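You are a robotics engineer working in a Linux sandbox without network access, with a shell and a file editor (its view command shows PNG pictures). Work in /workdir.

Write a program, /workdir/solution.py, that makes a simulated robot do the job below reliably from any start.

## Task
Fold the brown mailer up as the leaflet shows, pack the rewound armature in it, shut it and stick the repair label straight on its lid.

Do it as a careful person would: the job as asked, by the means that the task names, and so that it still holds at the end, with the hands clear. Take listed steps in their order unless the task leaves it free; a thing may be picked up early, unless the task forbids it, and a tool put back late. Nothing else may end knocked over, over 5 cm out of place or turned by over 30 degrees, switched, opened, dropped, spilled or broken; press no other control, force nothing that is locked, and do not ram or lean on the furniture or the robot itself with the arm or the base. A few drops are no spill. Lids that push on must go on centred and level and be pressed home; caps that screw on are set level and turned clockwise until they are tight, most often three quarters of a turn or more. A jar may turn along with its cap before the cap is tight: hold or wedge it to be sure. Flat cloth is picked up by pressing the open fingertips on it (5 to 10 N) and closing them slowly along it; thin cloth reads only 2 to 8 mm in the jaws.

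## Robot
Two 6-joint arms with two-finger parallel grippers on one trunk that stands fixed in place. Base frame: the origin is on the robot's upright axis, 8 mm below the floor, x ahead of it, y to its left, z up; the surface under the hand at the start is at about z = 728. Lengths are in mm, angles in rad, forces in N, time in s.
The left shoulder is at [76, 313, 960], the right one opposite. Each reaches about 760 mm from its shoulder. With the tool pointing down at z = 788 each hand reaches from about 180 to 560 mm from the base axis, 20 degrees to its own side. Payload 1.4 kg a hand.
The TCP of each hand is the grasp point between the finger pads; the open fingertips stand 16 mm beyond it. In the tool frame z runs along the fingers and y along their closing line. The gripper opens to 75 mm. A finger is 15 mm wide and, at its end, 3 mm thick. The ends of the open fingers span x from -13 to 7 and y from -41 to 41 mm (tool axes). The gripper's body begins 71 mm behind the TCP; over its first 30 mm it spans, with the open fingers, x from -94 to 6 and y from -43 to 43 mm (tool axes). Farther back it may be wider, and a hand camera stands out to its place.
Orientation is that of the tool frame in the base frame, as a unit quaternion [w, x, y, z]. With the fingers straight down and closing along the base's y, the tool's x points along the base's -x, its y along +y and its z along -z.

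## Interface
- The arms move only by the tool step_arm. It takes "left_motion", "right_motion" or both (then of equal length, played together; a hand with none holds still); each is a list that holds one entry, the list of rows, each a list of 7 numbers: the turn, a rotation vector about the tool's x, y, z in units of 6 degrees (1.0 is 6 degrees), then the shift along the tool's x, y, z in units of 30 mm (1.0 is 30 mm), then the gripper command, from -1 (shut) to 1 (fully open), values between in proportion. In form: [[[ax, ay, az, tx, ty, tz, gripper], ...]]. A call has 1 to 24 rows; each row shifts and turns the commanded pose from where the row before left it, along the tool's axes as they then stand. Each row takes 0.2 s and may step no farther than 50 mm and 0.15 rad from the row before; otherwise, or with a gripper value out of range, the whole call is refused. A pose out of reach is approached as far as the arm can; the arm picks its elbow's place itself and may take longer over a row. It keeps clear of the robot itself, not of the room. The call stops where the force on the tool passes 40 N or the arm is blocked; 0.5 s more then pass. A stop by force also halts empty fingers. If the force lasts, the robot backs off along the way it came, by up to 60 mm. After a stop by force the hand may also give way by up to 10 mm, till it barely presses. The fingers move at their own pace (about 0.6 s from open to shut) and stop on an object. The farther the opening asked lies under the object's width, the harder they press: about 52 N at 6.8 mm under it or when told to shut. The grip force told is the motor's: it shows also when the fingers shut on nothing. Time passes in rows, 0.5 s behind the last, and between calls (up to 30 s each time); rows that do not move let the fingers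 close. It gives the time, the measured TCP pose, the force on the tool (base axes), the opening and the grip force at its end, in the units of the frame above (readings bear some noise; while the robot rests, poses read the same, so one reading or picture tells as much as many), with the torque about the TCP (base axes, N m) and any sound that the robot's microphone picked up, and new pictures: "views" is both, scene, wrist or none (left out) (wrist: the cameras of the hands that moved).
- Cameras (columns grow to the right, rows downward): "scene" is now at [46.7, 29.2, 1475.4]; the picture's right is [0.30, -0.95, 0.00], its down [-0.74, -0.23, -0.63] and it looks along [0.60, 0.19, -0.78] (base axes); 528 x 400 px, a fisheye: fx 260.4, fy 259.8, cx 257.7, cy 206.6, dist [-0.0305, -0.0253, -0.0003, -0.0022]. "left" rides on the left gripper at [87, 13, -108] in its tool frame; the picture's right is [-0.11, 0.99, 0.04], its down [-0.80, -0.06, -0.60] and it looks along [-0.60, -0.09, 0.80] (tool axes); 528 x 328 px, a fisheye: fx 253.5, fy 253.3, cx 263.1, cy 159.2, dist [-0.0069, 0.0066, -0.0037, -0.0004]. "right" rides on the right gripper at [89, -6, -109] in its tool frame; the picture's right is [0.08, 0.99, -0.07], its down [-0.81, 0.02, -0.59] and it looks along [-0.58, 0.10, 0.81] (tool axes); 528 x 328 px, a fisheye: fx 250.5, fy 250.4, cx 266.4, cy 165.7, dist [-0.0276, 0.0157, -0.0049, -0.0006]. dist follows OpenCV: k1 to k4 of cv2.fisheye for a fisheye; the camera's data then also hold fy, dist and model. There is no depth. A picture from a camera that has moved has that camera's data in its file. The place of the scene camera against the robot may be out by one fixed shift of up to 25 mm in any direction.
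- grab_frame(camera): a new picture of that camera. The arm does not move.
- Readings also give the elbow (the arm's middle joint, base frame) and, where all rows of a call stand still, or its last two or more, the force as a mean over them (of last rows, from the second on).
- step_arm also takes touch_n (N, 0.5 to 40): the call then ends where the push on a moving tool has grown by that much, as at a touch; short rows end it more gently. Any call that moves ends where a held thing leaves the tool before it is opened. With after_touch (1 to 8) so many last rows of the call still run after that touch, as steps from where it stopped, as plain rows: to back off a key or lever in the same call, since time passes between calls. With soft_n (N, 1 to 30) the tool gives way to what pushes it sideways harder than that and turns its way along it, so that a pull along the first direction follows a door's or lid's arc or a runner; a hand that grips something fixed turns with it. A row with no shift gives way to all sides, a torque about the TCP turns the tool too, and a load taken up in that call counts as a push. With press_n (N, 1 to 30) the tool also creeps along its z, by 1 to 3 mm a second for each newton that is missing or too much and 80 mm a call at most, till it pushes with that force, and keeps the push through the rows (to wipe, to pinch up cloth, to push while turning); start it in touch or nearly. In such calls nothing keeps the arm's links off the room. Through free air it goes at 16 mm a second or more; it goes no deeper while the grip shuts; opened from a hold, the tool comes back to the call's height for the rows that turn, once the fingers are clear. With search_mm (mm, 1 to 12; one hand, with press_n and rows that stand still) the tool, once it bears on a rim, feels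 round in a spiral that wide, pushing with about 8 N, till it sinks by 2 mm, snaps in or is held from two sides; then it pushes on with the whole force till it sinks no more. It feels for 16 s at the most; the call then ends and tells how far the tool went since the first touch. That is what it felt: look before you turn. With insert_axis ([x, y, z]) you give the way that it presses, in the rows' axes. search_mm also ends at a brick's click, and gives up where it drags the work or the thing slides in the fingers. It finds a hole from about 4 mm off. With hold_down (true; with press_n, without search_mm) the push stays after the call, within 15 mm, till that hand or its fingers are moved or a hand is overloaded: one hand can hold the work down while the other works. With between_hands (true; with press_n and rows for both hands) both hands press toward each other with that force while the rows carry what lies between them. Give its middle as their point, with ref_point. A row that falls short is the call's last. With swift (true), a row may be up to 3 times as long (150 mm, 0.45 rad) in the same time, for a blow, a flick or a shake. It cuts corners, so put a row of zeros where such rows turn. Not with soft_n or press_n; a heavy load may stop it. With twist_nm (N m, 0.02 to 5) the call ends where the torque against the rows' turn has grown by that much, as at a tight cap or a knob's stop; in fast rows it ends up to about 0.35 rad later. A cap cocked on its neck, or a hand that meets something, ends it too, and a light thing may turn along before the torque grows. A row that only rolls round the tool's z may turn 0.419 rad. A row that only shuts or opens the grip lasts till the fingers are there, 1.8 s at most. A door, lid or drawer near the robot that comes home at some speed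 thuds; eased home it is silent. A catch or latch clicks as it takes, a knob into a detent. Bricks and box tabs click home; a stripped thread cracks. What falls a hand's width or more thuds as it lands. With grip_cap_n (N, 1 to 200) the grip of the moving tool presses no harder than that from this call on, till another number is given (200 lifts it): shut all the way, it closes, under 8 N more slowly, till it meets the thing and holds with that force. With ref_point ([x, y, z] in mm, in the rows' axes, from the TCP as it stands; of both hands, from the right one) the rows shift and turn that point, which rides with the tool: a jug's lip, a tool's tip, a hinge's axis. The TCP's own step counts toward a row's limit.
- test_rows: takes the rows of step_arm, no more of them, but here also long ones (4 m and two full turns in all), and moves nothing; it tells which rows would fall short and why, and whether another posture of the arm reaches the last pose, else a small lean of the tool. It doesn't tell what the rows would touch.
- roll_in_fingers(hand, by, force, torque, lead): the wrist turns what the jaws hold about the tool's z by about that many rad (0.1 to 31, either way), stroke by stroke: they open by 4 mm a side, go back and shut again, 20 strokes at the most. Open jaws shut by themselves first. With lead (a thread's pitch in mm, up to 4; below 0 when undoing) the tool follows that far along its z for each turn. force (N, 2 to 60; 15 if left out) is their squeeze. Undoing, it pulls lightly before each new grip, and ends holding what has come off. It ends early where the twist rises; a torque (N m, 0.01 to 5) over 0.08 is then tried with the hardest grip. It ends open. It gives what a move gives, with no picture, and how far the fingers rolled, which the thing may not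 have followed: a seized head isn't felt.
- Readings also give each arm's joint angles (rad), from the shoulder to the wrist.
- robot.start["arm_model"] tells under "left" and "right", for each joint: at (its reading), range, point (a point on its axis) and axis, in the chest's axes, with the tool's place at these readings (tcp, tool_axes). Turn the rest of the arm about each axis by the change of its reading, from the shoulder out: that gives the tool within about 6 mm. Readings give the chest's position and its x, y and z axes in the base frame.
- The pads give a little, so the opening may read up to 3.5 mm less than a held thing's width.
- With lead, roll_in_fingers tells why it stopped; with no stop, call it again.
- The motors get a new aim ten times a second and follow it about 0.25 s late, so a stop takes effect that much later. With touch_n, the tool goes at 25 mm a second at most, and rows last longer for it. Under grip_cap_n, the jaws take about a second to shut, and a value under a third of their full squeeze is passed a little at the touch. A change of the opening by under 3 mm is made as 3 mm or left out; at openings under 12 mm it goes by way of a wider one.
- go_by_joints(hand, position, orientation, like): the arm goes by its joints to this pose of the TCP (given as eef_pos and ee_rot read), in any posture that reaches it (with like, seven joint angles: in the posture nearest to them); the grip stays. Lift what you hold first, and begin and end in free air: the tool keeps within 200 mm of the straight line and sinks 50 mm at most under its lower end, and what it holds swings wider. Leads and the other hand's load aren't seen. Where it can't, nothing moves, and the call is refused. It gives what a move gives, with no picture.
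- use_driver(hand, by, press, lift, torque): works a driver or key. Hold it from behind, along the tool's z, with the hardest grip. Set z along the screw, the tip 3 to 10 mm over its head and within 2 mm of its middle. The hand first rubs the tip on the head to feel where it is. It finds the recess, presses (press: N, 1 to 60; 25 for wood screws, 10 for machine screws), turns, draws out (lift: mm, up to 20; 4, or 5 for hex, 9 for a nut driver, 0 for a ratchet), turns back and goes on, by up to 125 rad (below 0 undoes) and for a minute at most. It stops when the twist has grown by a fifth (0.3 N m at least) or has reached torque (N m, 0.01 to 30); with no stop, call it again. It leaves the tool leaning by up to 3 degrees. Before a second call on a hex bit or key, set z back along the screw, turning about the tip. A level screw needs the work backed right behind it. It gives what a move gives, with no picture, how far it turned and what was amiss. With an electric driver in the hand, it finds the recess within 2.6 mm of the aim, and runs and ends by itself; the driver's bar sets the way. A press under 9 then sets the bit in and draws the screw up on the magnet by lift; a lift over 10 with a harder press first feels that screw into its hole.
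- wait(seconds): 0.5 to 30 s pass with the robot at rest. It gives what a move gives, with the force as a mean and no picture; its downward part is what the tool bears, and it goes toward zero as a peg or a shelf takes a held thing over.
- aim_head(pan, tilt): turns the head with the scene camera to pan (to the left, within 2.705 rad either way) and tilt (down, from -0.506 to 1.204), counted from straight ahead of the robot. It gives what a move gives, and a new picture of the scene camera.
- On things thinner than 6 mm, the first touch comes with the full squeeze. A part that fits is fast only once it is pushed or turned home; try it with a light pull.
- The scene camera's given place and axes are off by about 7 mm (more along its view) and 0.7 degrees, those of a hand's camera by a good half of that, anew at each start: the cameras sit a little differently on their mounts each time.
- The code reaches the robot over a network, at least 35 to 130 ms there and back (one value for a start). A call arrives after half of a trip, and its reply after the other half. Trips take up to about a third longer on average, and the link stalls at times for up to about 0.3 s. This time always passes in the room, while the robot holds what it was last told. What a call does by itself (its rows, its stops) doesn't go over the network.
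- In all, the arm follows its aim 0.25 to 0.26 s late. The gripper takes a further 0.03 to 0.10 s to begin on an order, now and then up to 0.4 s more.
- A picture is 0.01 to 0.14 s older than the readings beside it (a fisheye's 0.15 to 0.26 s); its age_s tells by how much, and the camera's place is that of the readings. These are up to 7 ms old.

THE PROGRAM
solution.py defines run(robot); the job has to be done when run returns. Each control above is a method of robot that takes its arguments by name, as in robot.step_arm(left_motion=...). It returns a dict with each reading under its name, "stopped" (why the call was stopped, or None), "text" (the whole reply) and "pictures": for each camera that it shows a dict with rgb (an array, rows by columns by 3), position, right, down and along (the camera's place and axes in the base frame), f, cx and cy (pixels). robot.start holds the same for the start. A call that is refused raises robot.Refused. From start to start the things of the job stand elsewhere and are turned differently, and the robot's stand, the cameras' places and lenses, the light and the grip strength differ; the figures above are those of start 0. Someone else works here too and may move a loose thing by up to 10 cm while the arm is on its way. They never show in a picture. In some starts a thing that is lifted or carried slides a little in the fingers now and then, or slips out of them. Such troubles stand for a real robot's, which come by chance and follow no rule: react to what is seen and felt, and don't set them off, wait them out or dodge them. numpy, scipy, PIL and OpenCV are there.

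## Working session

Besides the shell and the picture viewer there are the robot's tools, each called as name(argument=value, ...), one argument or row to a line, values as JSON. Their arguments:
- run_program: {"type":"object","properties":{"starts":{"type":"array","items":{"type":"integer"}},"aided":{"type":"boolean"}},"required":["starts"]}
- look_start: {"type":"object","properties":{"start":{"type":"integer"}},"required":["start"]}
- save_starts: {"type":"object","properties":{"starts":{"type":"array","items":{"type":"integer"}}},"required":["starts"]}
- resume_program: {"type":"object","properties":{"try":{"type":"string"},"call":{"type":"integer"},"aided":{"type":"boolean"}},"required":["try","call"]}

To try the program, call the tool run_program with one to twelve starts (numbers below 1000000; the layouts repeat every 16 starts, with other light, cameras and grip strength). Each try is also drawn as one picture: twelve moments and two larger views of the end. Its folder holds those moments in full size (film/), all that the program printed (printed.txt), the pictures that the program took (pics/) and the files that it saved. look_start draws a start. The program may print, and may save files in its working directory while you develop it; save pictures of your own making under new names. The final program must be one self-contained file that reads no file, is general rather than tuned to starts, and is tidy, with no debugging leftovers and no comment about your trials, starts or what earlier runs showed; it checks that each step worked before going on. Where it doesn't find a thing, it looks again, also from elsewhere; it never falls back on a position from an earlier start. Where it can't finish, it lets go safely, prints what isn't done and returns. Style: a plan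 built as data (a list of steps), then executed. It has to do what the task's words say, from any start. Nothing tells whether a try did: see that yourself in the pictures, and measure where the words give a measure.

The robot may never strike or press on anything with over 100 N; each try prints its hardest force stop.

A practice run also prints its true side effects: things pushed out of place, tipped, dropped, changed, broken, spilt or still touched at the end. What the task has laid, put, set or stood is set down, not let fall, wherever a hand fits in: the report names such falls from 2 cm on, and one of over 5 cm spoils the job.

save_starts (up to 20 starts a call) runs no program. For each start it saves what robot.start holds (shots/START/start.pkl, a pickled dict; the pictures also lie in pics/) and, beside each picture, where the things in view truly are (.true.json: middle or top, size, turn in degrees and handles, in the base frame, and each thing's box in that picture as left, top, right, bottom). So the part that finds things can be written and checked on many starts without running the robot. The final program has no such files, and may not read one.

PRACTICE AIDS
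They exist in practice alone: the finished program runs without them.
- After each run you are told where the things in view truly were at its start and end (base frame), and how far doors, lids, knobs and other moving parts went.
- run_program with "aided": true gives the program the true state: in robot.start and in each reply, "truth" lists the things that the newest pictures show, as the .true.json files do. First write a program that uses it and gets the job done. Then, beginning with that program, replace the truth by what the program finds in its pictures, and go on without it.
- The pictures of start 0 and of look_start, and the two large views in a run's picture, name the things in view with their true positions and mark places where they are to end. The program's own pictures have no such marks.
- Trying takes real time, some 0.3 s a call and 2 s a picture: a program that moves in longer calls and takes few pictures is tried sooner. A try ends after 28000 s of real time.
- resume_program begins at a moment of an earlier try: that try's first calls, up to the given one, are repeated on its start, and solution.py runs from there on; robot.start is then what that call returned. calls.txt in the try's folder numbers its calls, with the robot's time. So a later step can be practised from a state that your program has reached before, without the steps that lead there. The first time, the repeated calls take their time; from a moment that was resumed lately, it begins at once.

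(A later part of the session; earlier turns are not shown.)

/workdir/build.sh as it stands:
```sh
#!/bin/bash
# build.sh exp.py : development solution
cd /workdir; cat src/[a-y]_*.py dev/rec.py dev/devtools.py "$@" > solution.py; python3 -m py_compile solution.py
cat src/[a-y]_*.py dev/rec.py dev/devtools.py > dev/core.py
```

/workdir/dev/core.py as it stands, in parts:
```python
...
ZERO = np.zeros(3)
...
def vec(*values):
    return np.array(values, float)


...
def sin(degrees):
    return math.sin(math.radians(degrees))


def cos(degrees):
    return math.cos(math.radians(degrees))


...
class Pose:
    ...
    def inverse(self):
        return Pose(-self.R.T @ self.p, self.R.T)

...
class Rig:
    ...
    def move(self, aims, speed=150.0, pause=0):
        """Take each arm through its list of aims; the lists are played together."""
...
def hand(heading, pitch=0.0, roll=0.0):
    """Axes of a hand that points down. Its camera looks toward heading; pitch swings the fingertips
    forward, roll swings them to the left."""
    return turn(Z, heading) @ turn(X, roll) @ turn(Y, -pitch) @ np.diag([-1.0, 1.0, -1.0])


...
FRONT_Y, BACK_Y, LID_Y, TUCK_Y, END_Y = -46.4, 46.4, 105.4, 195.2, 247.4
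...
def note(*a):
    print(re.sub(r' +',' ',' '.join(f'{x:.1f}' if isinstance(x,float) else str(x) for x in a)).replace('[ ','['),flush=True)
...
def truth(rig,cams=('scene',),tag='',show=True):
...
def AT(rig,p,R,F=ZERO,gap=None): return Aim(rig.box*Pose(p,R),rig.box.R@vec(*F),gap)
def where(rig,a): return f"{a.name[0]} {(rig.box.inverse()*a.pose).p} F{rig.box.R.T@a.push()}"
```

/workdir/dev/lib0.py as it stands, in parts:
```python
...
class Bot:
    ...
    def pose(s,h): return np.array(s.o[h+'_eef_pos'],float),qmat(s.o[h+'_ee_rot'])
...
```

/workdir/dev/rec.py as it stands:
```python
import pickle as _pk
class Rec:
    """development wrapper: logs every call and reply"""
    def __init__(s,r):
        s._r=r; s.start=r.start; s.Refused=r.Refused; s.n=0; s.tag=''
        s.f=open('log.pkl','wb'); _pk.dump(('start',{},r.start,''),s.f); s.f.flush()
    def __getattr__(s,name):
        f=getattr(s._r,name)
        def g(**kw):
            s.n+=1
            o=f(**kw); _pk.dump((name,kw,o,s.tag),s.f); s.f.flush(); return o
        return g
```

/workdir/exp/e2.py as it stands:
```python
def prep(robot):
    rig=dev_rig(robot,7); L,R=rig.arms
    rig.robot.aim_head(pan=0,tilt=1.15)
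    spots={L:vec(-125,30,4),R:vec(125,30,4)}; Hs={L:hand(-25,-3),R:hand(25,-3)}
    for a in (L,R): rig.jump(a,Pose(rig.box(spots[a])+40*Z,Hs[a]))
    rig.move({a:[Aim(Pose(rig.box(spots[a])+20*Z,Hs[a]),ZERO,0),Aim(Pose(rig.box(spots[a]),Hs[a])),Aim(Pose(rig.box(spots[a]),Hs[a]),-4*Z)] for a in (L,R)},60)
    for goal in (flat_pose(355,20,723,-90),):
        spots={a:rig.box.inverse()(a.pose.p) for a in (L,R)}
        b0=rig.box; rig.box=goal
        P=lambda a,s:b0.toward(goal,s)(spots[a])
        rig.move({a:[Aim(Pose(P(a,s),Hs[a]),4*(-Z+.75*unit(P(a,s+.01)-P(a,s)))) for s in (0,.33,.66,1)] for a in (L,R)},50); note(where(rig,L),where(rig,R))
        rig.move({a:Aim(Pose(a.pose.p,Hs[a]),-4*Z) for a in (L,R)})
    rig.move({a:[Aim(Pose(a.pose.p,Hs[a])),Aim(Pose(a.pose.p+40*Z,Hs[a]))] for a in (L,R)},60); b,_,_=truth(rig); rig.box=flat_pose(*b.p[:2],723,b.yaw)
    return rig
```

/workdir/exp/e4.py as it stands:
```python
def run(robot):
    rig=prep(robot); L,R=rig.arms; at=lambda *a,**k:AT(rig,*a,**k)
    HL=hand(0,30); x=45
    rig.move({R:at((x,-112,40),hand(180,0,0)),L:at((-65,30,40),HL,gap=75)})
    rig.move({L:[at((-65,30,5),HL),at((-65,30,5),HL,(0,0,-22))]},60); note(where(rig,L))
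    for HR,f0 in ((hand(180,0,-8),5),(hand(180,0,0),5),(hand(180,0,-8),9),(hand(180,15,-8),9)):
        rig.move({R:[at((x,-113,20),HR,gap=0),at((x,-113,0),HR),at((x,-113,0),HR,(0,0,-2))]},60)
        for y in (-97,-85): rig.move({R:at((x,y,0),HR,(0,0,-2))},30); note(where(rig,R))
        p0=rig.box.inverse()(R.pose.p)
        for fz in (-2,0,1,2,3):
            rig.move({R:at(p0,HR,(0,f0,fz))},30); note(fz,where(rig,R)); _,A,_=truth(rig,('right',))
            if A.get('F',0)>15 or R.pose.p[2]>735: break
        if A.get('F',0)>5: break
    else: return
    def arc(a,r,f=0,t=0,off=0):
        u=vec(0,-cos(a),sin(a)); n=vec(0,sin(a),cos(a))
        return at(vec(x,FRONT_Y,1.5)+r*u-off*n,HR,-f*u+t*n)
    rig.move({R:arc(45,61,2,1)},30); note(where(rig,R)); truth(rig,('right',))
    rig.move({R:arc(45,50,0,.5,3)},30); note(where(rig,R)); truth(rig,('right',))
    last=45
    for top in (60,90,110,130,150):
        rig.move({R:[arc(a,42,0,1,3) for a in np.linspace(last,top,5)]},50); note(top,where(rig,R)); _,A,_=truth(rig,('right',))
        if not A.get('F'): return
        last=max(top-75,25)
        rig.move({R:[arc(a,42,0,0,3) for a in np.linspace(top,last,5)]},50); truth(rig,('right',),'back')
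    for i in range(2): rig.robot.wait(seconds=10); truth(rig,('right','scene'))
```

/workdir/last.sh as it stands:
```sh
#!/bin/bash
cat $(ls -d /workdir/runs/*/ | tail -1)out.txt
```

run_program(
  starts=[7],
  aided=true,
)

```text
start 7: the program ran to its end; ended at 51 s after 56 calls; force stops 0; side effects: post box is still touched; post box back is still touched; picture: runs/011_start7/film.png
truly, at the start (base frame, mm): brown mailer middle [335.0, 4.0, 724.0], turned -75.0 degrees; rewound armature middle [213.0, 337.0, 741.0], turned 52.0 degrees; brown mailer inside top [339.0, 5.0, 726.0], turned -75.0 degrees; repair label middle [413.0, -435.0, 798.0], turned -54.0 degrees; brown mailer left back ear middle [378.0, 134.0, 724.0], turned to 0.0 degrees (shut 90.0, open 0.0); brown mailer left outer wall middle [302.0, 128.0, 724.0], turned to -0.0 degrees (shut 90.0, open 0.0); brown mailer left wall top middle [294.0, 160.0, 724.0], turned to -0.0 degrees (shut 90.0, open 0.0); brown mailer left lid wing middle [453.0, 147.0, 724.0], turned to 0.0 degrees (shut 90.0, open 0.0); brown mailer left inner wall middle [286.0, 191.0, 724.0], turned to -0.0 degrees (shut 90.0, open 0.0); brown mailer back wall middle [408.0, 24.0, 724.0], turned to -0.0 degrees (shut 90.0, open 0.0); brown mailer right inner wall middle [383.0, -182.0, 724.0], turned to -0.0 degrees (shut 90.0, open 0.0); brown mailer left front ear middle [234.0, 97.0, 724.0], turned to -0.0 degrees (shut 90.0, open 0.0); brown mailer right wall top middle [375.0, -151.0, 724.0], turned to -0.0 degrees (shut 90.0, open 0.0); brown mailer lid middle [480.0, 42.0, 724.0], turned to -0.0 degrees (shut 90.0, open 0.0); brown mailer right outer wall middle [367.0, -119.0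, 724.0], turned to -0.0 degrees (shut 90.0, open 0.0); brown mailer right front ear middle [292.0, -126.0, 724.0], turned to -0.0 degrees (shut 90.0, open 0.0)
truly, at the end (base frame, mm): brown mailer middle [356.0, 19.0, 724.0], turned -84.0 degrees; rewound armature middle [213.0, 337.0, 741.0], turned 52.0 degrees; brown mailer inside top [360.0, 19.0, 726.0], turned -84.0 degrees; repair label middle [413.0, -435.0, 798.0], turned -54.0 degrees; brown mailer front wall middle [281.0, 11.0, 725.0], turned to 0.4 degrees (shut 90.0, open 0.0); brown mailer left outer wall middle [343.0, 146.0, 725.0], turned to 0.0 degrees (shut 90.0, open 0.0); brown mailer left back ear middle [419.0, 141.0, 725.0], turned to 0.0 degrees (shut 90.0, open 0.0); brown mailer back wall middle [432.0, 27.0, 724.0], turned to -0.0 degrees (shut 90.0, open 0.0); brown mailer right front ear middle [293.0, -103.0, 725.0], turned to 0.0 degrees (shut 90.0, open 0.0); brown mailer left wall top middle [340.0, 179.0, 725.0], turned to 0.0 degrees (shut 90.0, open 0.0); brown mailer left front ear middle [270.0, 126.0, 725.0], turned to 0.0 degrees (shut 90.0, open 0.0); brown mailer left inner wall middle [337.0, 211.0, 725.0], turned to -0.0 degrees (shut 90.0, open 0.0); brown mailer left lid wing middle [494.0, 142.0, 725.0], turned to 0.0 degrees (shut 90.0, open 0.0); brown mailer right outer wall middle [369.0, -108.0, 725.0], turned to 0.0 degrees (shut 90.0, open 0.0); brown mailer lid middle [506.0, 34.0, 724.0], turned to 0.0 degrees (shut 90.0, open 0.0); brown mailer right wall top middle [372.0, -141.0, 725.0], turned to 0.0 degrees (shut 90.0, open 0.0)
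truly, parts that move: brown mailer left back ear turns from 90 (shut) to 0 (open) degrees: 0 at the start, 0 to 0 on the way, 0 at the end; brown mailer left outer wall turns from 90 (shut) to 0 (open) degrees: -0 at the start, -0 to -0 on the way, 0 at the end; brown mailer left wall top turns from 90 (shut) to 0 (open) degrees: -0 at the start, -0 to -0 on the way, 0 at the end; brown mailer left lid wing turns from 90 (shut) to 0 (open) degrees: 0 at the start, 0 to 0 on the way, 0 at the end; brown mailer left inner wall turns from 90 (shut) to 0 (open) degrees: -0 at the start, -0 to -0 on the way, -0 at the end; brown mailer back wall turns from 90 (shut) to 0 (open) degrees: -0 at the start, -0 to -0 on the way, -0 at the end; brown mailer right inner wall turns from 90 (shut) to 0 (open) degrees: -0 at the start, -0 to -0 on the way, -0 at the end; brown mailer left front ear turns from 90 (shut) to 0 (open) degrees: -0 at the start, -0 to -0 on the way, 0 at the end
```

```bash
cd /workdir; ./last.sh
```

```text
l [-125.8 38.3 1.6] F[-0.7 1.6 -3.7] r [120.6 25.2 1.9] F[-1. -1.8 -3.9]
#8 ([349.0, 19.0, 725.0], -87.0, 0) 
l [-70.1 25.3 1.2] F[0.8 -0.2 -22.5]
r [45.2 -108.9 -0.3] F[0.8 2. -3.9]
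r [45.3 -104.1 -0.4] F[1.1 3.2 -4.6]
-2 r [44.7 -103.5 -0.1] F[-0.1 5.1 -1.4]
#15 ([350.0, 19.0, 724.0], -87.0, 0) 
0 r [44.6 -103.2 0.5] F[-0.2 4.7 0.3]
#17 ([350.0, 19.0, 724.0], -87.0, 0) 
1 r [44.7 -103.3 0.1] F[-0.2 4.6 1.5]
#19 ([350.0, 19.0, 724.0], -87.0, 0) 
2 r [44.7 -103.2 0.3] F[-0.3 4.4 2.4]
#21 ([350.0, 19.0, 724.0], -87.0, 0) 
3 r [44.4 -103.2 2.1] F[-0.3 4.9 1.9]
#23 ([350.0, 19.0, 724.0], -87.0, 0) F=2
r [45.3 -107.1 -0.6] F[0.4 1.3 -2.9]
r [45. -103.7 -0.8] F[0.7 2.6 -3.4]
-2 r [44.1 -103.5 -0.7] F[-0. 4.9 -1.2]
#28 ([350.0, 19.0, 724.0], -87.0, 0) F=1
0 r [44.1 -103. 0.4] F[-0.1 4.8 -0. ]
#30 ([350.0, 19.0, 724.0], -87.0, 0) F=1
1 r [44.1 -103.2 0.2] F[-0.1 4.9 1. ]
#32 ([350.0, 19.0, 724.0], -87.0, 0) F=1
2 r [44.1 -103. 0.4] F[-0.1 4.9 1.9]
#34 ([350.0, 19.0, 724.0], -87.0, 0) F=1
3 r [43.9 -103.1 0.9] F[-0.2 4.7 2.5]
#36 ([350.0, 19.0, 724.0], -87.0, 0) F=2
r [46.4 -111. -0.2] F[0.6 2.6 -4.8]
r [46.4 -104.2 -0.6] F[0.9 3.4 -4.8]
-2 r [47.1 -99.2 0. ] F[-0.7 8.2 -1.4]
#41 ([353.0, 19.0, 724.0], -86.0, 0) 
0 r [47.5 -97.6 0.1] F[-0.9 7.5 1. ]
#43 ([354.0, 19.0, 724.0], -85.0, 0) 
1 r [47.8 -97.4 0.4] F[-0.9 7.5 1.9]
#45 ([354.0, 19.0, 724.0], -85.0, 0) F=1
2 r [48.8 -96. 1.7] F[-1. 7.2 2.3]
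#47 ([355.0, 19.0, 724.0], -85.0, 0) F=2
3 r [48.5 -95.7 2.9] F[-0.9 7.4 2.5]
#49 ([355.0, 19.0, 724.0], -85.0, 0) F=3
r [47.1 -112.5 1.5] F[-0.3 2.7 -8.1]
r [46.5 -111.8 1.4] F[-0.1 4.7 -10.1]
-2 r [43.1 -95.5 3.3] F[0.2 5.9 2.2]
#54 ([355.0, 19.0, 724.0], -85.0, 0) 
0 r [29.8 -64.5 20.2] F[0.4 0.4 2.3]
#56 ([356.0, 19.0, 724.0], -84.0, 0) 
```

```bash
cd /workdir; sed -i 's/for fz in (-2,0,1,2,3):/for fz in (-2,2,3,4,5,6,7,8,10):/; s/((hand(180,0,-8),5),(hand(180,0,0),5),(hand(180,0,-8),9),(hand(180,15,-8),9))/((hand(180,0,-8),6),(hand(180,0,0),7))/; s/R.pose.p\[2\]>735/R.pose.p[2]>740/; s/arc(a,42,0,1,3)/arc(a,42,0,3,3)/; s/arc(45,61,2,1)/arc(45,61,4,2)/; s/arc(45,50,0,.5,3)/arc(45,50,0,1,3)/' exp/e4.py; ./build.sh exp/e2.py exp/e4.py
```

```text
(no output)
```

run_program(
  starts=[7],
  aided=true,
)

```text
start 7: the program ran to its end; ended at 39 s after 46 calls; force stops 0; side effects: post box is still touched; post box back is still touched; picture: runs/012_start7/film.png
truly, at the start (base frame, mm): brown mailer middle [335.0, 4.0, 724.0], turned -75.0 degrees; rewound armature middle [213.0, 337.0, 741.0], turned 52.0 degrees; brown mailer inside top [339.0, 5.0, 726.0], turned -75.0 degrees; repair label middle [413.0, -435.0, 798.0], turned -54.0 degrees; brown mailer left back ear middle [378.0, 134.0, 724.0], turned to 0.0 degrees (shut 90.0, open 0.0); brown mailer left outer wall middle [302.0, 128.0, 724.0], turned to -0.0 degrees (shut 90.0, open 0.0); brown mailer left wall top middle [294.0, 160.0, 724.0], turned to -0.0 degrees (shut 90.0, open 0.0); brown mailer left lid wing middle [453.0, 147.0, 724.0], turned to 0.0 degrees (shut 90.0, open 0.0); brown mailer left inner wall middle [286.0, 191.0, 724.0], turned to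 -0.0 degrees (shut 90.0, open 0.0); brown mailer back wall middle [408.0, 24.0, 724.0], turned to -0.0 degrees (shut 90.0, open 0.0); brown mailer right inner wall middle [383.0, -182.0, 724.0], turned to -0.0 degrees (shut 90.0, open 0.0); brown mailer left front ear middle [234.0, 97.0, 724.0], turned to -0.0 degrees (shut 90.0, open 0.0); brown mailer right wall top middle [375.0, -151.0, 724.0], turned to -0.0 degrees (shut 90.0, open 0.0); brown mailer lid middle [480.0, 42.0, 724.0], turned to -0.0 degrees (shut 90.0, open 0.0); brown mailer right outer wall middle [367.0, -119.0, 724.0], turned to -0.0 degrees (shut 90.0, open 0.0); brown mailer right front ear middle [292.0, -126.0, 724.0], turned to -0.0 degrees (shut 90.0, open 0.0)
truly, at the end (base frame, mm): brown mailer middle [352.0, 19.0, 724.0], turned -86.0 degrees; rewound armature middle [213.0, 337.0, 741.0], turned 52.0 degrees; brown mailer inside top [356.0, 19.0, 726.0], turned -86.0 degrees; repair label middle [413.0, -435.0, 798.0], turned -54.0 degrees; brown mailer front wall middle [277.0, 13.0, 725.0], turned to -0.0 degrees (shut 90.0, open 0.0); brown mailer left back ear middle [418.0, 139.0, 725.0], turned to 0.1 degrees (shut 90.0, open 0.0); brown mailer left outer wall middle [343.0, 147.0, 725.0], turned to 0.0 degrees (shut 90.0, open 0.0); brown mailer back wall middle [428.0, 25.0, 724.0], turned to -0.0 degrees (shut 90.0, open 0.0); brown mailer right front ear middle [287.0, -101.0, 725.0], turned to 0.0 degrees (shut 90.0, open 0.0); brown mailer left wall top middle [340.0, 179.0, 725.0], turned to 0.0 degrees (shut 90.0, open 0.0); brown mailer left front ear middle [269.0, 128.0, 725.0], turned to 0.0 degrees (shut 90.0, open 0.0); brown mailer left inner wall middle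 [337.0, 211.0, 725.0], turned to -0.0 degrees (shut 90.0, open 0.0); brown mailer left lid wing middle [494.0, 139.0, 725.0], turned to 0.0 degrees (shut 90.0, open 0.0); brown mailer right outer wall middle [362.0, -109.0, 725.0], turned to 0.0 degrees (shut 90.0, open 0.0); brown mailer lid middle [502.0, 31.0, 725.0], turned to 0.0 degrees (shut 90.0, open 0.0); brown mailer right wall top middle [365.0, -141.0, 725.0], turned to 0.0 degrees (shut 90.0, open 0.0)
truly, parts that move: brown mailer left back ear turns from 90 (shut) to 0 (open) degrees: 0 at the start, 0 to 0.1 on the way, 0.1 at the end; brown mailer left outer wall turns from 90 (shut) to 0 (open) degrees: -0 at the start, -0 to -0 on the way, 0 at the end; brown mailer left wall top turns from 90 (shut) to 0 (open) degrees: -0 at the start, -0 to -0 on the way, 0 at the end; brown mailer left lid wing turns from 90 (shut) to 0 (open) degrees: 0 at the start, 0 to 0 on the way, 0 at the end; brown mailer left inner wall turns from 90 (shut) to 0 (open) degrees: -0 at the start, -0 to -0 on the way, -0 at the end; brown mailer back wall turns from 90 (shut) to 0 (open) degrees: -0 at the start, -0 to -0 on the way, -0 at the end; brown mailer right inner wall turns from 90 (shut) to 0 (open) degrees: -0 at the start, -0 to -0 on the way, -0 at the end; brown mailer left front ear turns from 90 (shut) to 0 (open) degrees: -0 at the start, -0 to -0 on the way, 0 at the end
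```

```bash
cd /workdir; ./last.sh
```

```text
l [-125.6 39.4 1.8] F[-0.7 1.7 -3.8] r [120.9 25.7 2. ] F[-0.9 -1.8 -4.1]
#8 ([349.0, 20.0, 725.0], -87.0, 0) 
l [-69.2 26.1 1.3] F[0.7 -0.2 -22.3]
r [45.2 -109.1 -0.2] F[0.8 2. -4. ]
r [45. -104.9 -0.5] F[1.1 3.3 -4.7]
-2 r [43.9 -104.2 0. ] F[-0.1 5.9 -1.5]
#15 ([349.0, 20.0, 724.0], -87.0, 0) 
2 r [44.8 -102.8 1.2] F[-0.3 5.5 1.9]
#17 ([350.0, 20.0, 724.0], -87.0, 0) 
3 r [44.7 -102.2 2.8] F[-0.3 5.5 2. ]
#19 ([350.0, 19.0, 725.0], -87.0, 0) F=2
4 r [45.3 -102.2 3.5] F[-0.3 5.6 2.5]
#21 ([350.0, 19.0, 724.0], -87.0, 0) F=3
5 r [40.1 -83. 9.4] F[-0.8 2. 2.5]
#23 ([351.0, 19.0, 724.0], -86.0, 0) F=1
6 r [35.2 -69.8 19.2] F[-0.1 0.7 0.8]
#25 ([351.0, 19.0, 724.0], -86.0, 0) F=1
r [44.8 -106.2 -0.5] F[0.3 1.1 -3.1]
r [44.8 -102.3 -0.8] F[0.9 2.5 -3.2]
-2 r [43.1 -101.9 -0.7] F[0. 6.6 -1.1]
#30 ([351.0, 19.0, 724.0], -86.0, 0) F=1
2 r [43.5 -101.4 -0.3] F[-0.1 6.5 2.7]
#32 ([351.0, 19.0, 724.0], -86.0, 0) F=1
3 r [43.7 -101.1 0.9] F[-0.1 6.5 2.9]
#34 ([351.0, 19.0, 724.0], -86.0, 0) F=2
4 r [43.5 -101. 2.3] F[-0.1 6.6 3.1]
#36 ([351.0, 19.0, 725.0], -86.0, 0) F=3
5 r [43.5 -100.8 3.9] F[0. 6.6 3.2]
#38 ([351.0, 19.0, 725.0], -86.0, 0) F=5
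6 r [44.8 -99.3 5.7] F[-0.5 6.2 2.9]
#40 ([352.0, 19.0, 725.0], -86.0, 0) F=7
7 r [44.8 -99.3 6.1] F[-0.5 6.2 3.7]
#42 ([352.0, 19.0, 725.0], -86.0, 0) F=7
8 r [44.8 -99. 7.8] F[-0.4 6.3 3.7]
#44 ([352.0, 19.0, 725.0], -86.0, 0) F=8
10 r [39.7 -70.2 21.1] F[-0.3 2. 1.4]
#46 ([352.0, 19.0, 724.0], -86.0, 0) 
```

```bash
cd /workdir; cat > exp/e4.py <<'EOF'
def run(robot):
    rig=prep(robot); L,R=rig.arms; at=lambda *a,**k:AT(rig,*a,**k)
    HL=hand(0,30); x=55; hold=(-70,30,5)
    def pad(p,H,F=ZERO): return at(vec(*p)-H@vec(0,37.5,0),H,F,75)
    def padpos(): return rig.box.inverse()(R.pose((0,37.5,0)))
    rig.move({R:pad((x,-112,40),hand(180,0,-8)),L:at((-70,30,40),HL,gap=75)})
    rig.move({L:[at(hold,HL),at(hold,HL,(0,0,-22))]},60); note(where(rig,L))
    for HR,f0 in ((hand(180,0,-6),6),(hand(180,0,-6),12)):
        rig.move({R:[pad((x,-113,20),HR),pad((x,-113,0),HR),pad((x,-113,0),HR,(0,0,-2))],L:at(hold,HL,(0,0,-22))},60)
        for y in (-97,-85): rig.move({R:pad((x,y,0),HR,(0,0,-2))},30); note(padpos(),where(rig,R))
        p0=padpos()
        for fz in (-2,3,5,8,11,14,17):
            rig.move({R:pad(p0,HR,(0,f0,fz)),L:at(hold,HL,(0,-f0/2,-22))},30); note(fz,padpos(),where(rig,R)); _,A,_=truth(rig,('right',))
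            if A.get('F',0)>25 or padpos()[1]>-80: break
        if A.get('F',0)>5: break
    else: return
    def arc(a,r,f=0,t=0,off=0):
        u=vec(0,-cos(a),sin(a)); n=vec(0,sin(a),cos(a))
        return pad(vec(x,FRONT_Y,1.5)+r*u-off*n,HR,-f*u+t*n)
    rig.move({R:arc(45,58,3,2),L:at(hold,HL,(0,0,-22))},30); note(padpos(),where(rig,R)); truth(rig,('right',))
    rig.move({R:arc(55,50,0,2,3)},30); note(padpos(),where(rig,R)); truth(rig,('right',))
    last=55
    for top in (60,90,110,130):
        rig.move({R:[arc(a,45,0,2,1.5) for a in np.linspace(last,top,5)]},50); note(top,padpos(),where(rig,R)); _,A,_=truth(rig,('right',))
        if not A.get('F'): return
        for last in (top-15,top-30,top-50)[:1+(top>60)*2]:
            rig.move({R:arc(last,45,0,0,3)},50); note(padpos(),where(rig,R)); truth(rig,('right',),'back')
    for i in range(2): rig.robot.wait(seconds=10); truth(rig,('right','scene'))
EOF
./build.sh exp/e2.py exp/e4.py
```

```text
(no output)
```

run_program(
  starts=[7],
  aided=true,
)

```text
start 7: the program ran to its end; ended at 40 s after 42 calls; force stops 0; side effects: post box is still touched; post box back is still touched; picture: runs/013_start7/film.png
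truly, at the start (base frame, mm): brown mailer middle [335.0, 4.0, 724.0], turned -75.0 degrees; rewound armature middle [213.0, 337.0, 741.0], turned 52.0 degrees; brown mailer inside top [339.0, 5.0, 726.0], turned -75.0 degrees; repair label middle [413.0, -435.0, 798.0], turned -54.0 degrees; brown mailer left back ear middle [378.0, 134.0, 724.0], turned to 0.0 degrees (shut 90.0, open 0.0); brown mailer left outer wall middle [302.0, 128.0, 724.0], turned to -0.0 degrees (shut 90.0, open 0.0); brown mailer left wall top middle [294.0, 160.0, 724.0], turned to -0.0 degrees (shut 90.0, open 0.0); brown mailer left lid wing middle [453.0, 147.0, 724.0], turned to 0.0 degrees (shut 90.0, open 0.0); brown mailer left inner wall middle [286.0, 191.0, 724.0], turned to -0.0 degrees (shut 90.0, open 0.0); brown mailer back wall middle [408.0, 24.0, 724.0], turned to -0.0 degrees (shut 90.0, open 0.0); brown mailer right inner wall middle [383.0, -182.0, 724.0], turned to -0.0 degrees (shut 90.0, open 0.0); brown mailer left front ear middle [234.0, 97.0, 724.0], turned to -0.0 degrees (shut 90.0, open 0.0); brown mailer right wall top middle [375.0, -151.0, 724.0], turned to -0.0 degrees (shut 90.0, open 0.0); brown mailer lid middle [480.0, 42.0, 724.0], turned to -0.0 degrees (shut 90.0, open 0.0); brown mailer right outer wall middle [367.0, -119.0, 724.0], turned to -0.0 degrees (shut 90.0, open 0.0); brown mailer right front ear middle [292.0, -126.0, 724.0], turned to -0.0 degrees (shut 90.0, open 0.0)
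truly, at the end (base frame, mm): brown mailer middle [369.0, 15.0, 725.0], turned -78.0 degrees; rewound armature middle [213.0, 337.0, 741.0], turned 52.0 degrees; brown mailer inside top [373.0, 16.0, 726.0], turned -78.0 degrees; repair label middle [413.0, -435.0, 798.0], turned -54.0 degrees; brown mailer left outer wall middle [341.0, 140.0, 725.0], turned to 0.0 degrees (shut 90.0, open 0.0); brown mailer left back ear middle [416.0, 143.0, 725.0], turned to 0.2 degrees (shut 90.0, open 0.0); brown mailer front wall middle [295.0, -1.0, 725.0], turned to 0.4 degrees (shut 90.0, open 0.0); brown mailer left wall top middle [334.0, 172.0, 725.0], turned to 0.0 degrees (shut 90.0, open 0.0); brown mailer right front ear middle [321.0, -113.0, 725.0], turned to 0.0 degrees (shut 90.0, open 0.0); brown mailer back wall middle [443.0, 31.0, 724.0], turned to -0.0 degrees (shut 90.0, open 0.0); brown mailer left front ear middle [271.0, 111.0, 725.0], turned to 0.0 degrees (shut 90.0, open 0.0); brown mailer left inner wall middle [327.0, 203.0, 725.0], turned to -0.0 degrees (shut 90.0, open 0.0); brown mailer right outer wall middle [396.0, -110.0, 725.0], turned to 0.0 degrees (shut 90.0, open 0.0); brown mailer left lid wing middle [492.0, 153.0, 725.0], turned to 0.0 degrees (shut 90.0, open 0.0); brown mailer right wall top middle [403.0, -142.0, 725.0], turned to 0.0 degrees (shut 90.0, open 0.0); brown mailer lid middle [516.0, 47.0, 725.0], turned to 0.0 degrees (shut 90.0, open 0.0)
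truly, parts that move: brown mailer left back ear turns from 90 (shut) to 0 (open) degrees: 0 at the start, 0 to 0.2 on the way, 0.2 at the end; brown mailer left outer wall turns from 90 (shut) to 0 (open) degrees: -0 at the start, -0 to -0 on the way, 0 at the end; brown mailer left wall top turns from 90 (shut) to 0 (open) degrees: -0 at the start, -0 to -0 on the way, 0 at the end; brown mailer left lid wing turns from 90 (shut) to 0 (open) degrees: 0 at the start, 0 to 0 on the way, 0 at the end; brown mailer left inner wall turns from 90 (shut) to 0 (open) degrees: -0 at the start, -0 to -0 on the way, -0 at the end; brown mailer back wall turns from 90 (shut) to 0 (open) degrees: -0 at the start, -0 to -0 on the way, -0 at the end; brown mailer right inner wall turns from 90 (shut) to 0 (open) degrees: -0 at the start, -0 to -0 on the way, -0 at the end; brown mailer left front ear turns from 90 (shut) to 0 (open) degrees: -0 at the start, -0 to -0 on the way, 0 at the end
```

```bash
cd /workdir; ./last.sh
```

```text
l [-126.6 39.6 1.7] F[-0.4 1.8 -4. ] r [122.4 25.8 1.8] F[-1.1 -1.9 -3.8]
#8 ([350.0, 20.0, 725.0], -88.0, 0) 
l [-73. 21.5 2.2] F[0.4 0.2 -23.1]
[56.5 -106.5 -0.4] r [56.5 -69.1 2.2] F[0.4 1.3 -2.6]
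[56.1 -102.6 -0.8] r [56.1 -65.1 0.8] F[0.7 2.5 -2.8]
-2 [55.7 -101.2 -0.2] r [55.5 -64. 3.9] F[-0.4 5.8 -1.9]
#15 ([350.0, 20.0, 725.0], -87.0, 0) 
3 [57.6 -98.8 1.1] r [57.4 -61.6 5.8] F[-0.8 5. 2.4]
#17 ([352.0, 19.0, 725.0], -87.0, 0) F=1
5 [58.9 -96.9 3.3] r [58.6 -59.7 8.2] F[-1. 4.9 3.2]
#19 ([353.0, 19.0, 725.0], -86.0, 0) F=3
8 [61.5 -94.6 6.2] r [61.1 -57.4 11.5] F[-1.5 4.5 4.6]
#21 ([355.0, 18.0, 725.0], -85.0, 0) 
11 [66.6 -88.1 7.7] r [65.2 -51.1 14. ] F[-2.9 2.5 6.9]
#23 ([355.0, 18.0, 725.0], -85.0, 0) 
14 [72. -85.2 14.3] r [70.3 -48.3 21.1] F[-3.8 2.4 6. ]
#25 ([355.0, 18.0, 725.0], -85.0, 0) 
17 [73.5 -76.2 24.2] r [72.3 -39.6 32.2] F[-4. 1.8 4.3]
#27 ([355.0, 18.0, 725.0], -85.0, 0) 
[56.3 -109.9 -0.7] r [56.1 -72.5 1.7] F[0.6 1.7 -2.6]
[56.1 -103.5 -0.8] r [55.9 -66.1 0.7] F[0.7 2.5 -2.9]
-2 [59.2 -87.2 -0.2] r [58.9 -50.3 6.2] F[-1.6 8.8 -0.9]
#32 ([360.0, 17.0, 725.0], -82.0, 0) F=1
3 [64.9 -80. 3.3] r [64.5 -43.3 10.5] F[-2.5 7.3 2.8]
#34 ([365.0, 16.0, 724.0], -80.0, 0) F=3
5 [67. -76.9 6. ] r [66.6 -40.3 13.8] F[-3.2 6.8 3.1]
#36 ([367.0, 15.0, 725.0], -78.0, 0) F=6
[64.2 -75.5 34.6] r [64.2 -38.4 40. ] F[-2.8 -0.4 5.2]
#38 ([369.0, 15.0, 725.0], -78.0, 0) 
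[65.7 -76. 40.8] r [65.7 -38.7 45.1] F[-1.7 0.5 0.6]
#40 ([369.0, 15.0, 725.0], -78.0, 0) 
60 [65.9 -69. 41.5] r [65.9 -31.7 45.8] F[-1.5 0.8 -0.2]
#42 ([369.0, 15.0, 725.0], -78.0, 0) 
```

```bash
cd /workdir && ls -la . src dev exp cal && cat build.sh last.sh
```

```text
.:
total 88
drwxr-xr-x 12 agent agent  4096 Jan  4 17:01 .
drwxr-xr-x 22 root  root   4096 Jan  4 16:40 ..
drwxr-xr-x  2 agent agent  4096 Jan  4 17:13 __pycache__
-rwxr-xr-x  1 agent agent   226 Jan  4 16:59 build.sh
drwxr-xr-x  2 agent agent  4096 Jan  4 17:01 cal
drwxr-xr-x  2 agent agent  4096 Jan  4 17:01 dev
drwxr-xr-x  2 agent agent  4096 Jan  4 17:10 exp
-rwxr-xr-x  1 agent agent    59 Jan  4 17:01 last.sh
drwxr-xr-x  2 agent agent  4096 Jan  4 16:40 pics
drwxr-xr-x 14 agent agent  4096 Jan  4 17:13 runs
drwxr-xr-x 18 agent agent  4096 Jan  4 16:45 shots
-rw-r--r--  1 agent agent 28509 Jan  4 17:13 solution.py
drwxr-xr-x  2 agent agent  4096 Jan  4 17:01 src
drwxr-xr-x  3 agent agent  4096 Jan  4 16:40 start0
drwxr-xr-x  2 agent agent  4096 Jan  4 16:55 tmp

cal:
total 12
drwxr-xr-x  2 agent agent 4096 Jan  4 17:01 .
drwxr-xr-x 12 agent agent 4096 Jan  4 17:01 ..
-rw-r--r--  1 agent agent 1140 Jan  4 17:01 7.pkl

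dev:
total 92
drwxr-xr-x  2 agent agent  4096 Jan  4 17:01 .
drwxr-xr-x 12 agent agent  4096 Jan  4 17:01 ..
-rw-r--r--  1 agent agent   841 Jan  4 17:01 cal7.py
-rw-r--r--  1 agent agent 25720 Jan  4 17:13 core.py
-rw-r--r--  1 agent agent  1658 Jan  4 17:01 devtools.py
-rw-r--r--  1 agent agent  3704 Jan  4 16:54 fit0.py
-rw-r--r--  1 agent agent  1219 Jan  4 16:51 geo.py
-rw-r--r--  1 agent agent  1443 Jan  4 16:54 kin0.py
-rw-r--r--  1 agent agent  2190 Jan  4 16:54 kin1.py
-rw-r--r--  1 agent agent  2000 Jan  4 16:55 kin2.py
-rw-r--r--  1 agent agent   846 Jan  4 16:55 kin3.py
-rw-r--r--  1 agent agent  2155 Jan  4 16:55 kin4.py
-rw-r--r--  1 agent agent  1283 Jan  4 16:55 kin5.py
-rw-r--r--  1 agent agent  1456 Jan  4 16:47 lib0.py
-rw-r--r--  1 agent agent   701 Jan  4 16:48 mont.py
-rw-r--r--  1 agent agent   460 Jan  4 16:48 rec.py
-rw-r--r--  1 agent agent  1029 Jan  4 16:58 stiff.py

exp:
total 24
drwxr-xr-x  2 agent agent 4096 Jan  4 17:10 .
drwxr-xr-x 12 agent agent 4096 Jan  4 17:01 ..
-rw-r--r--  1 agent agent  846 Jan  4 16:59 e1.py
-rw-r--r--  1 agent agent  984 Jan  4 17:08 e2.py
-rw-r--r--  1 agent agent  974 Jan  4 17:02 e3.py
-rw-r--r--  1 agent agent 1805 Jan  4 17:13 e4.py

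src:
total 36
drwxr-xr-x  2 agent agent  4096 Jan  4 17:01 .
drwxr-xr-x 12 agent agent  4096 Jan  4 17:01 ..
-rw-r--r--  1 agent agent  2792 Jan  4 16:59 a_base.py
-rw-r--r--  1 agent agent 10226 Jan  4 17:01 b_arm.py
-rw-r--r--  1 agent agent  3850 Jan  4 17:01 c_mailer.py
-rw-r--r--  1 agent agent  6734 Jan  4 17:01 d_vision.py
#!/bin/bash
# build.sh exp.py : development solution
cd /workdir; cat src/[a-y]_*.py dev/rec.py dev/devtools.py "$@" > solution.py; python3 -m py_compile solution.py
cat src/[a-y]_*.py dev/rec.py dev/devtools.py > dev/core.py
#!/bin/bash
cat $(ls -d /workdir/runs/*/ | tail -1)out.txt
```

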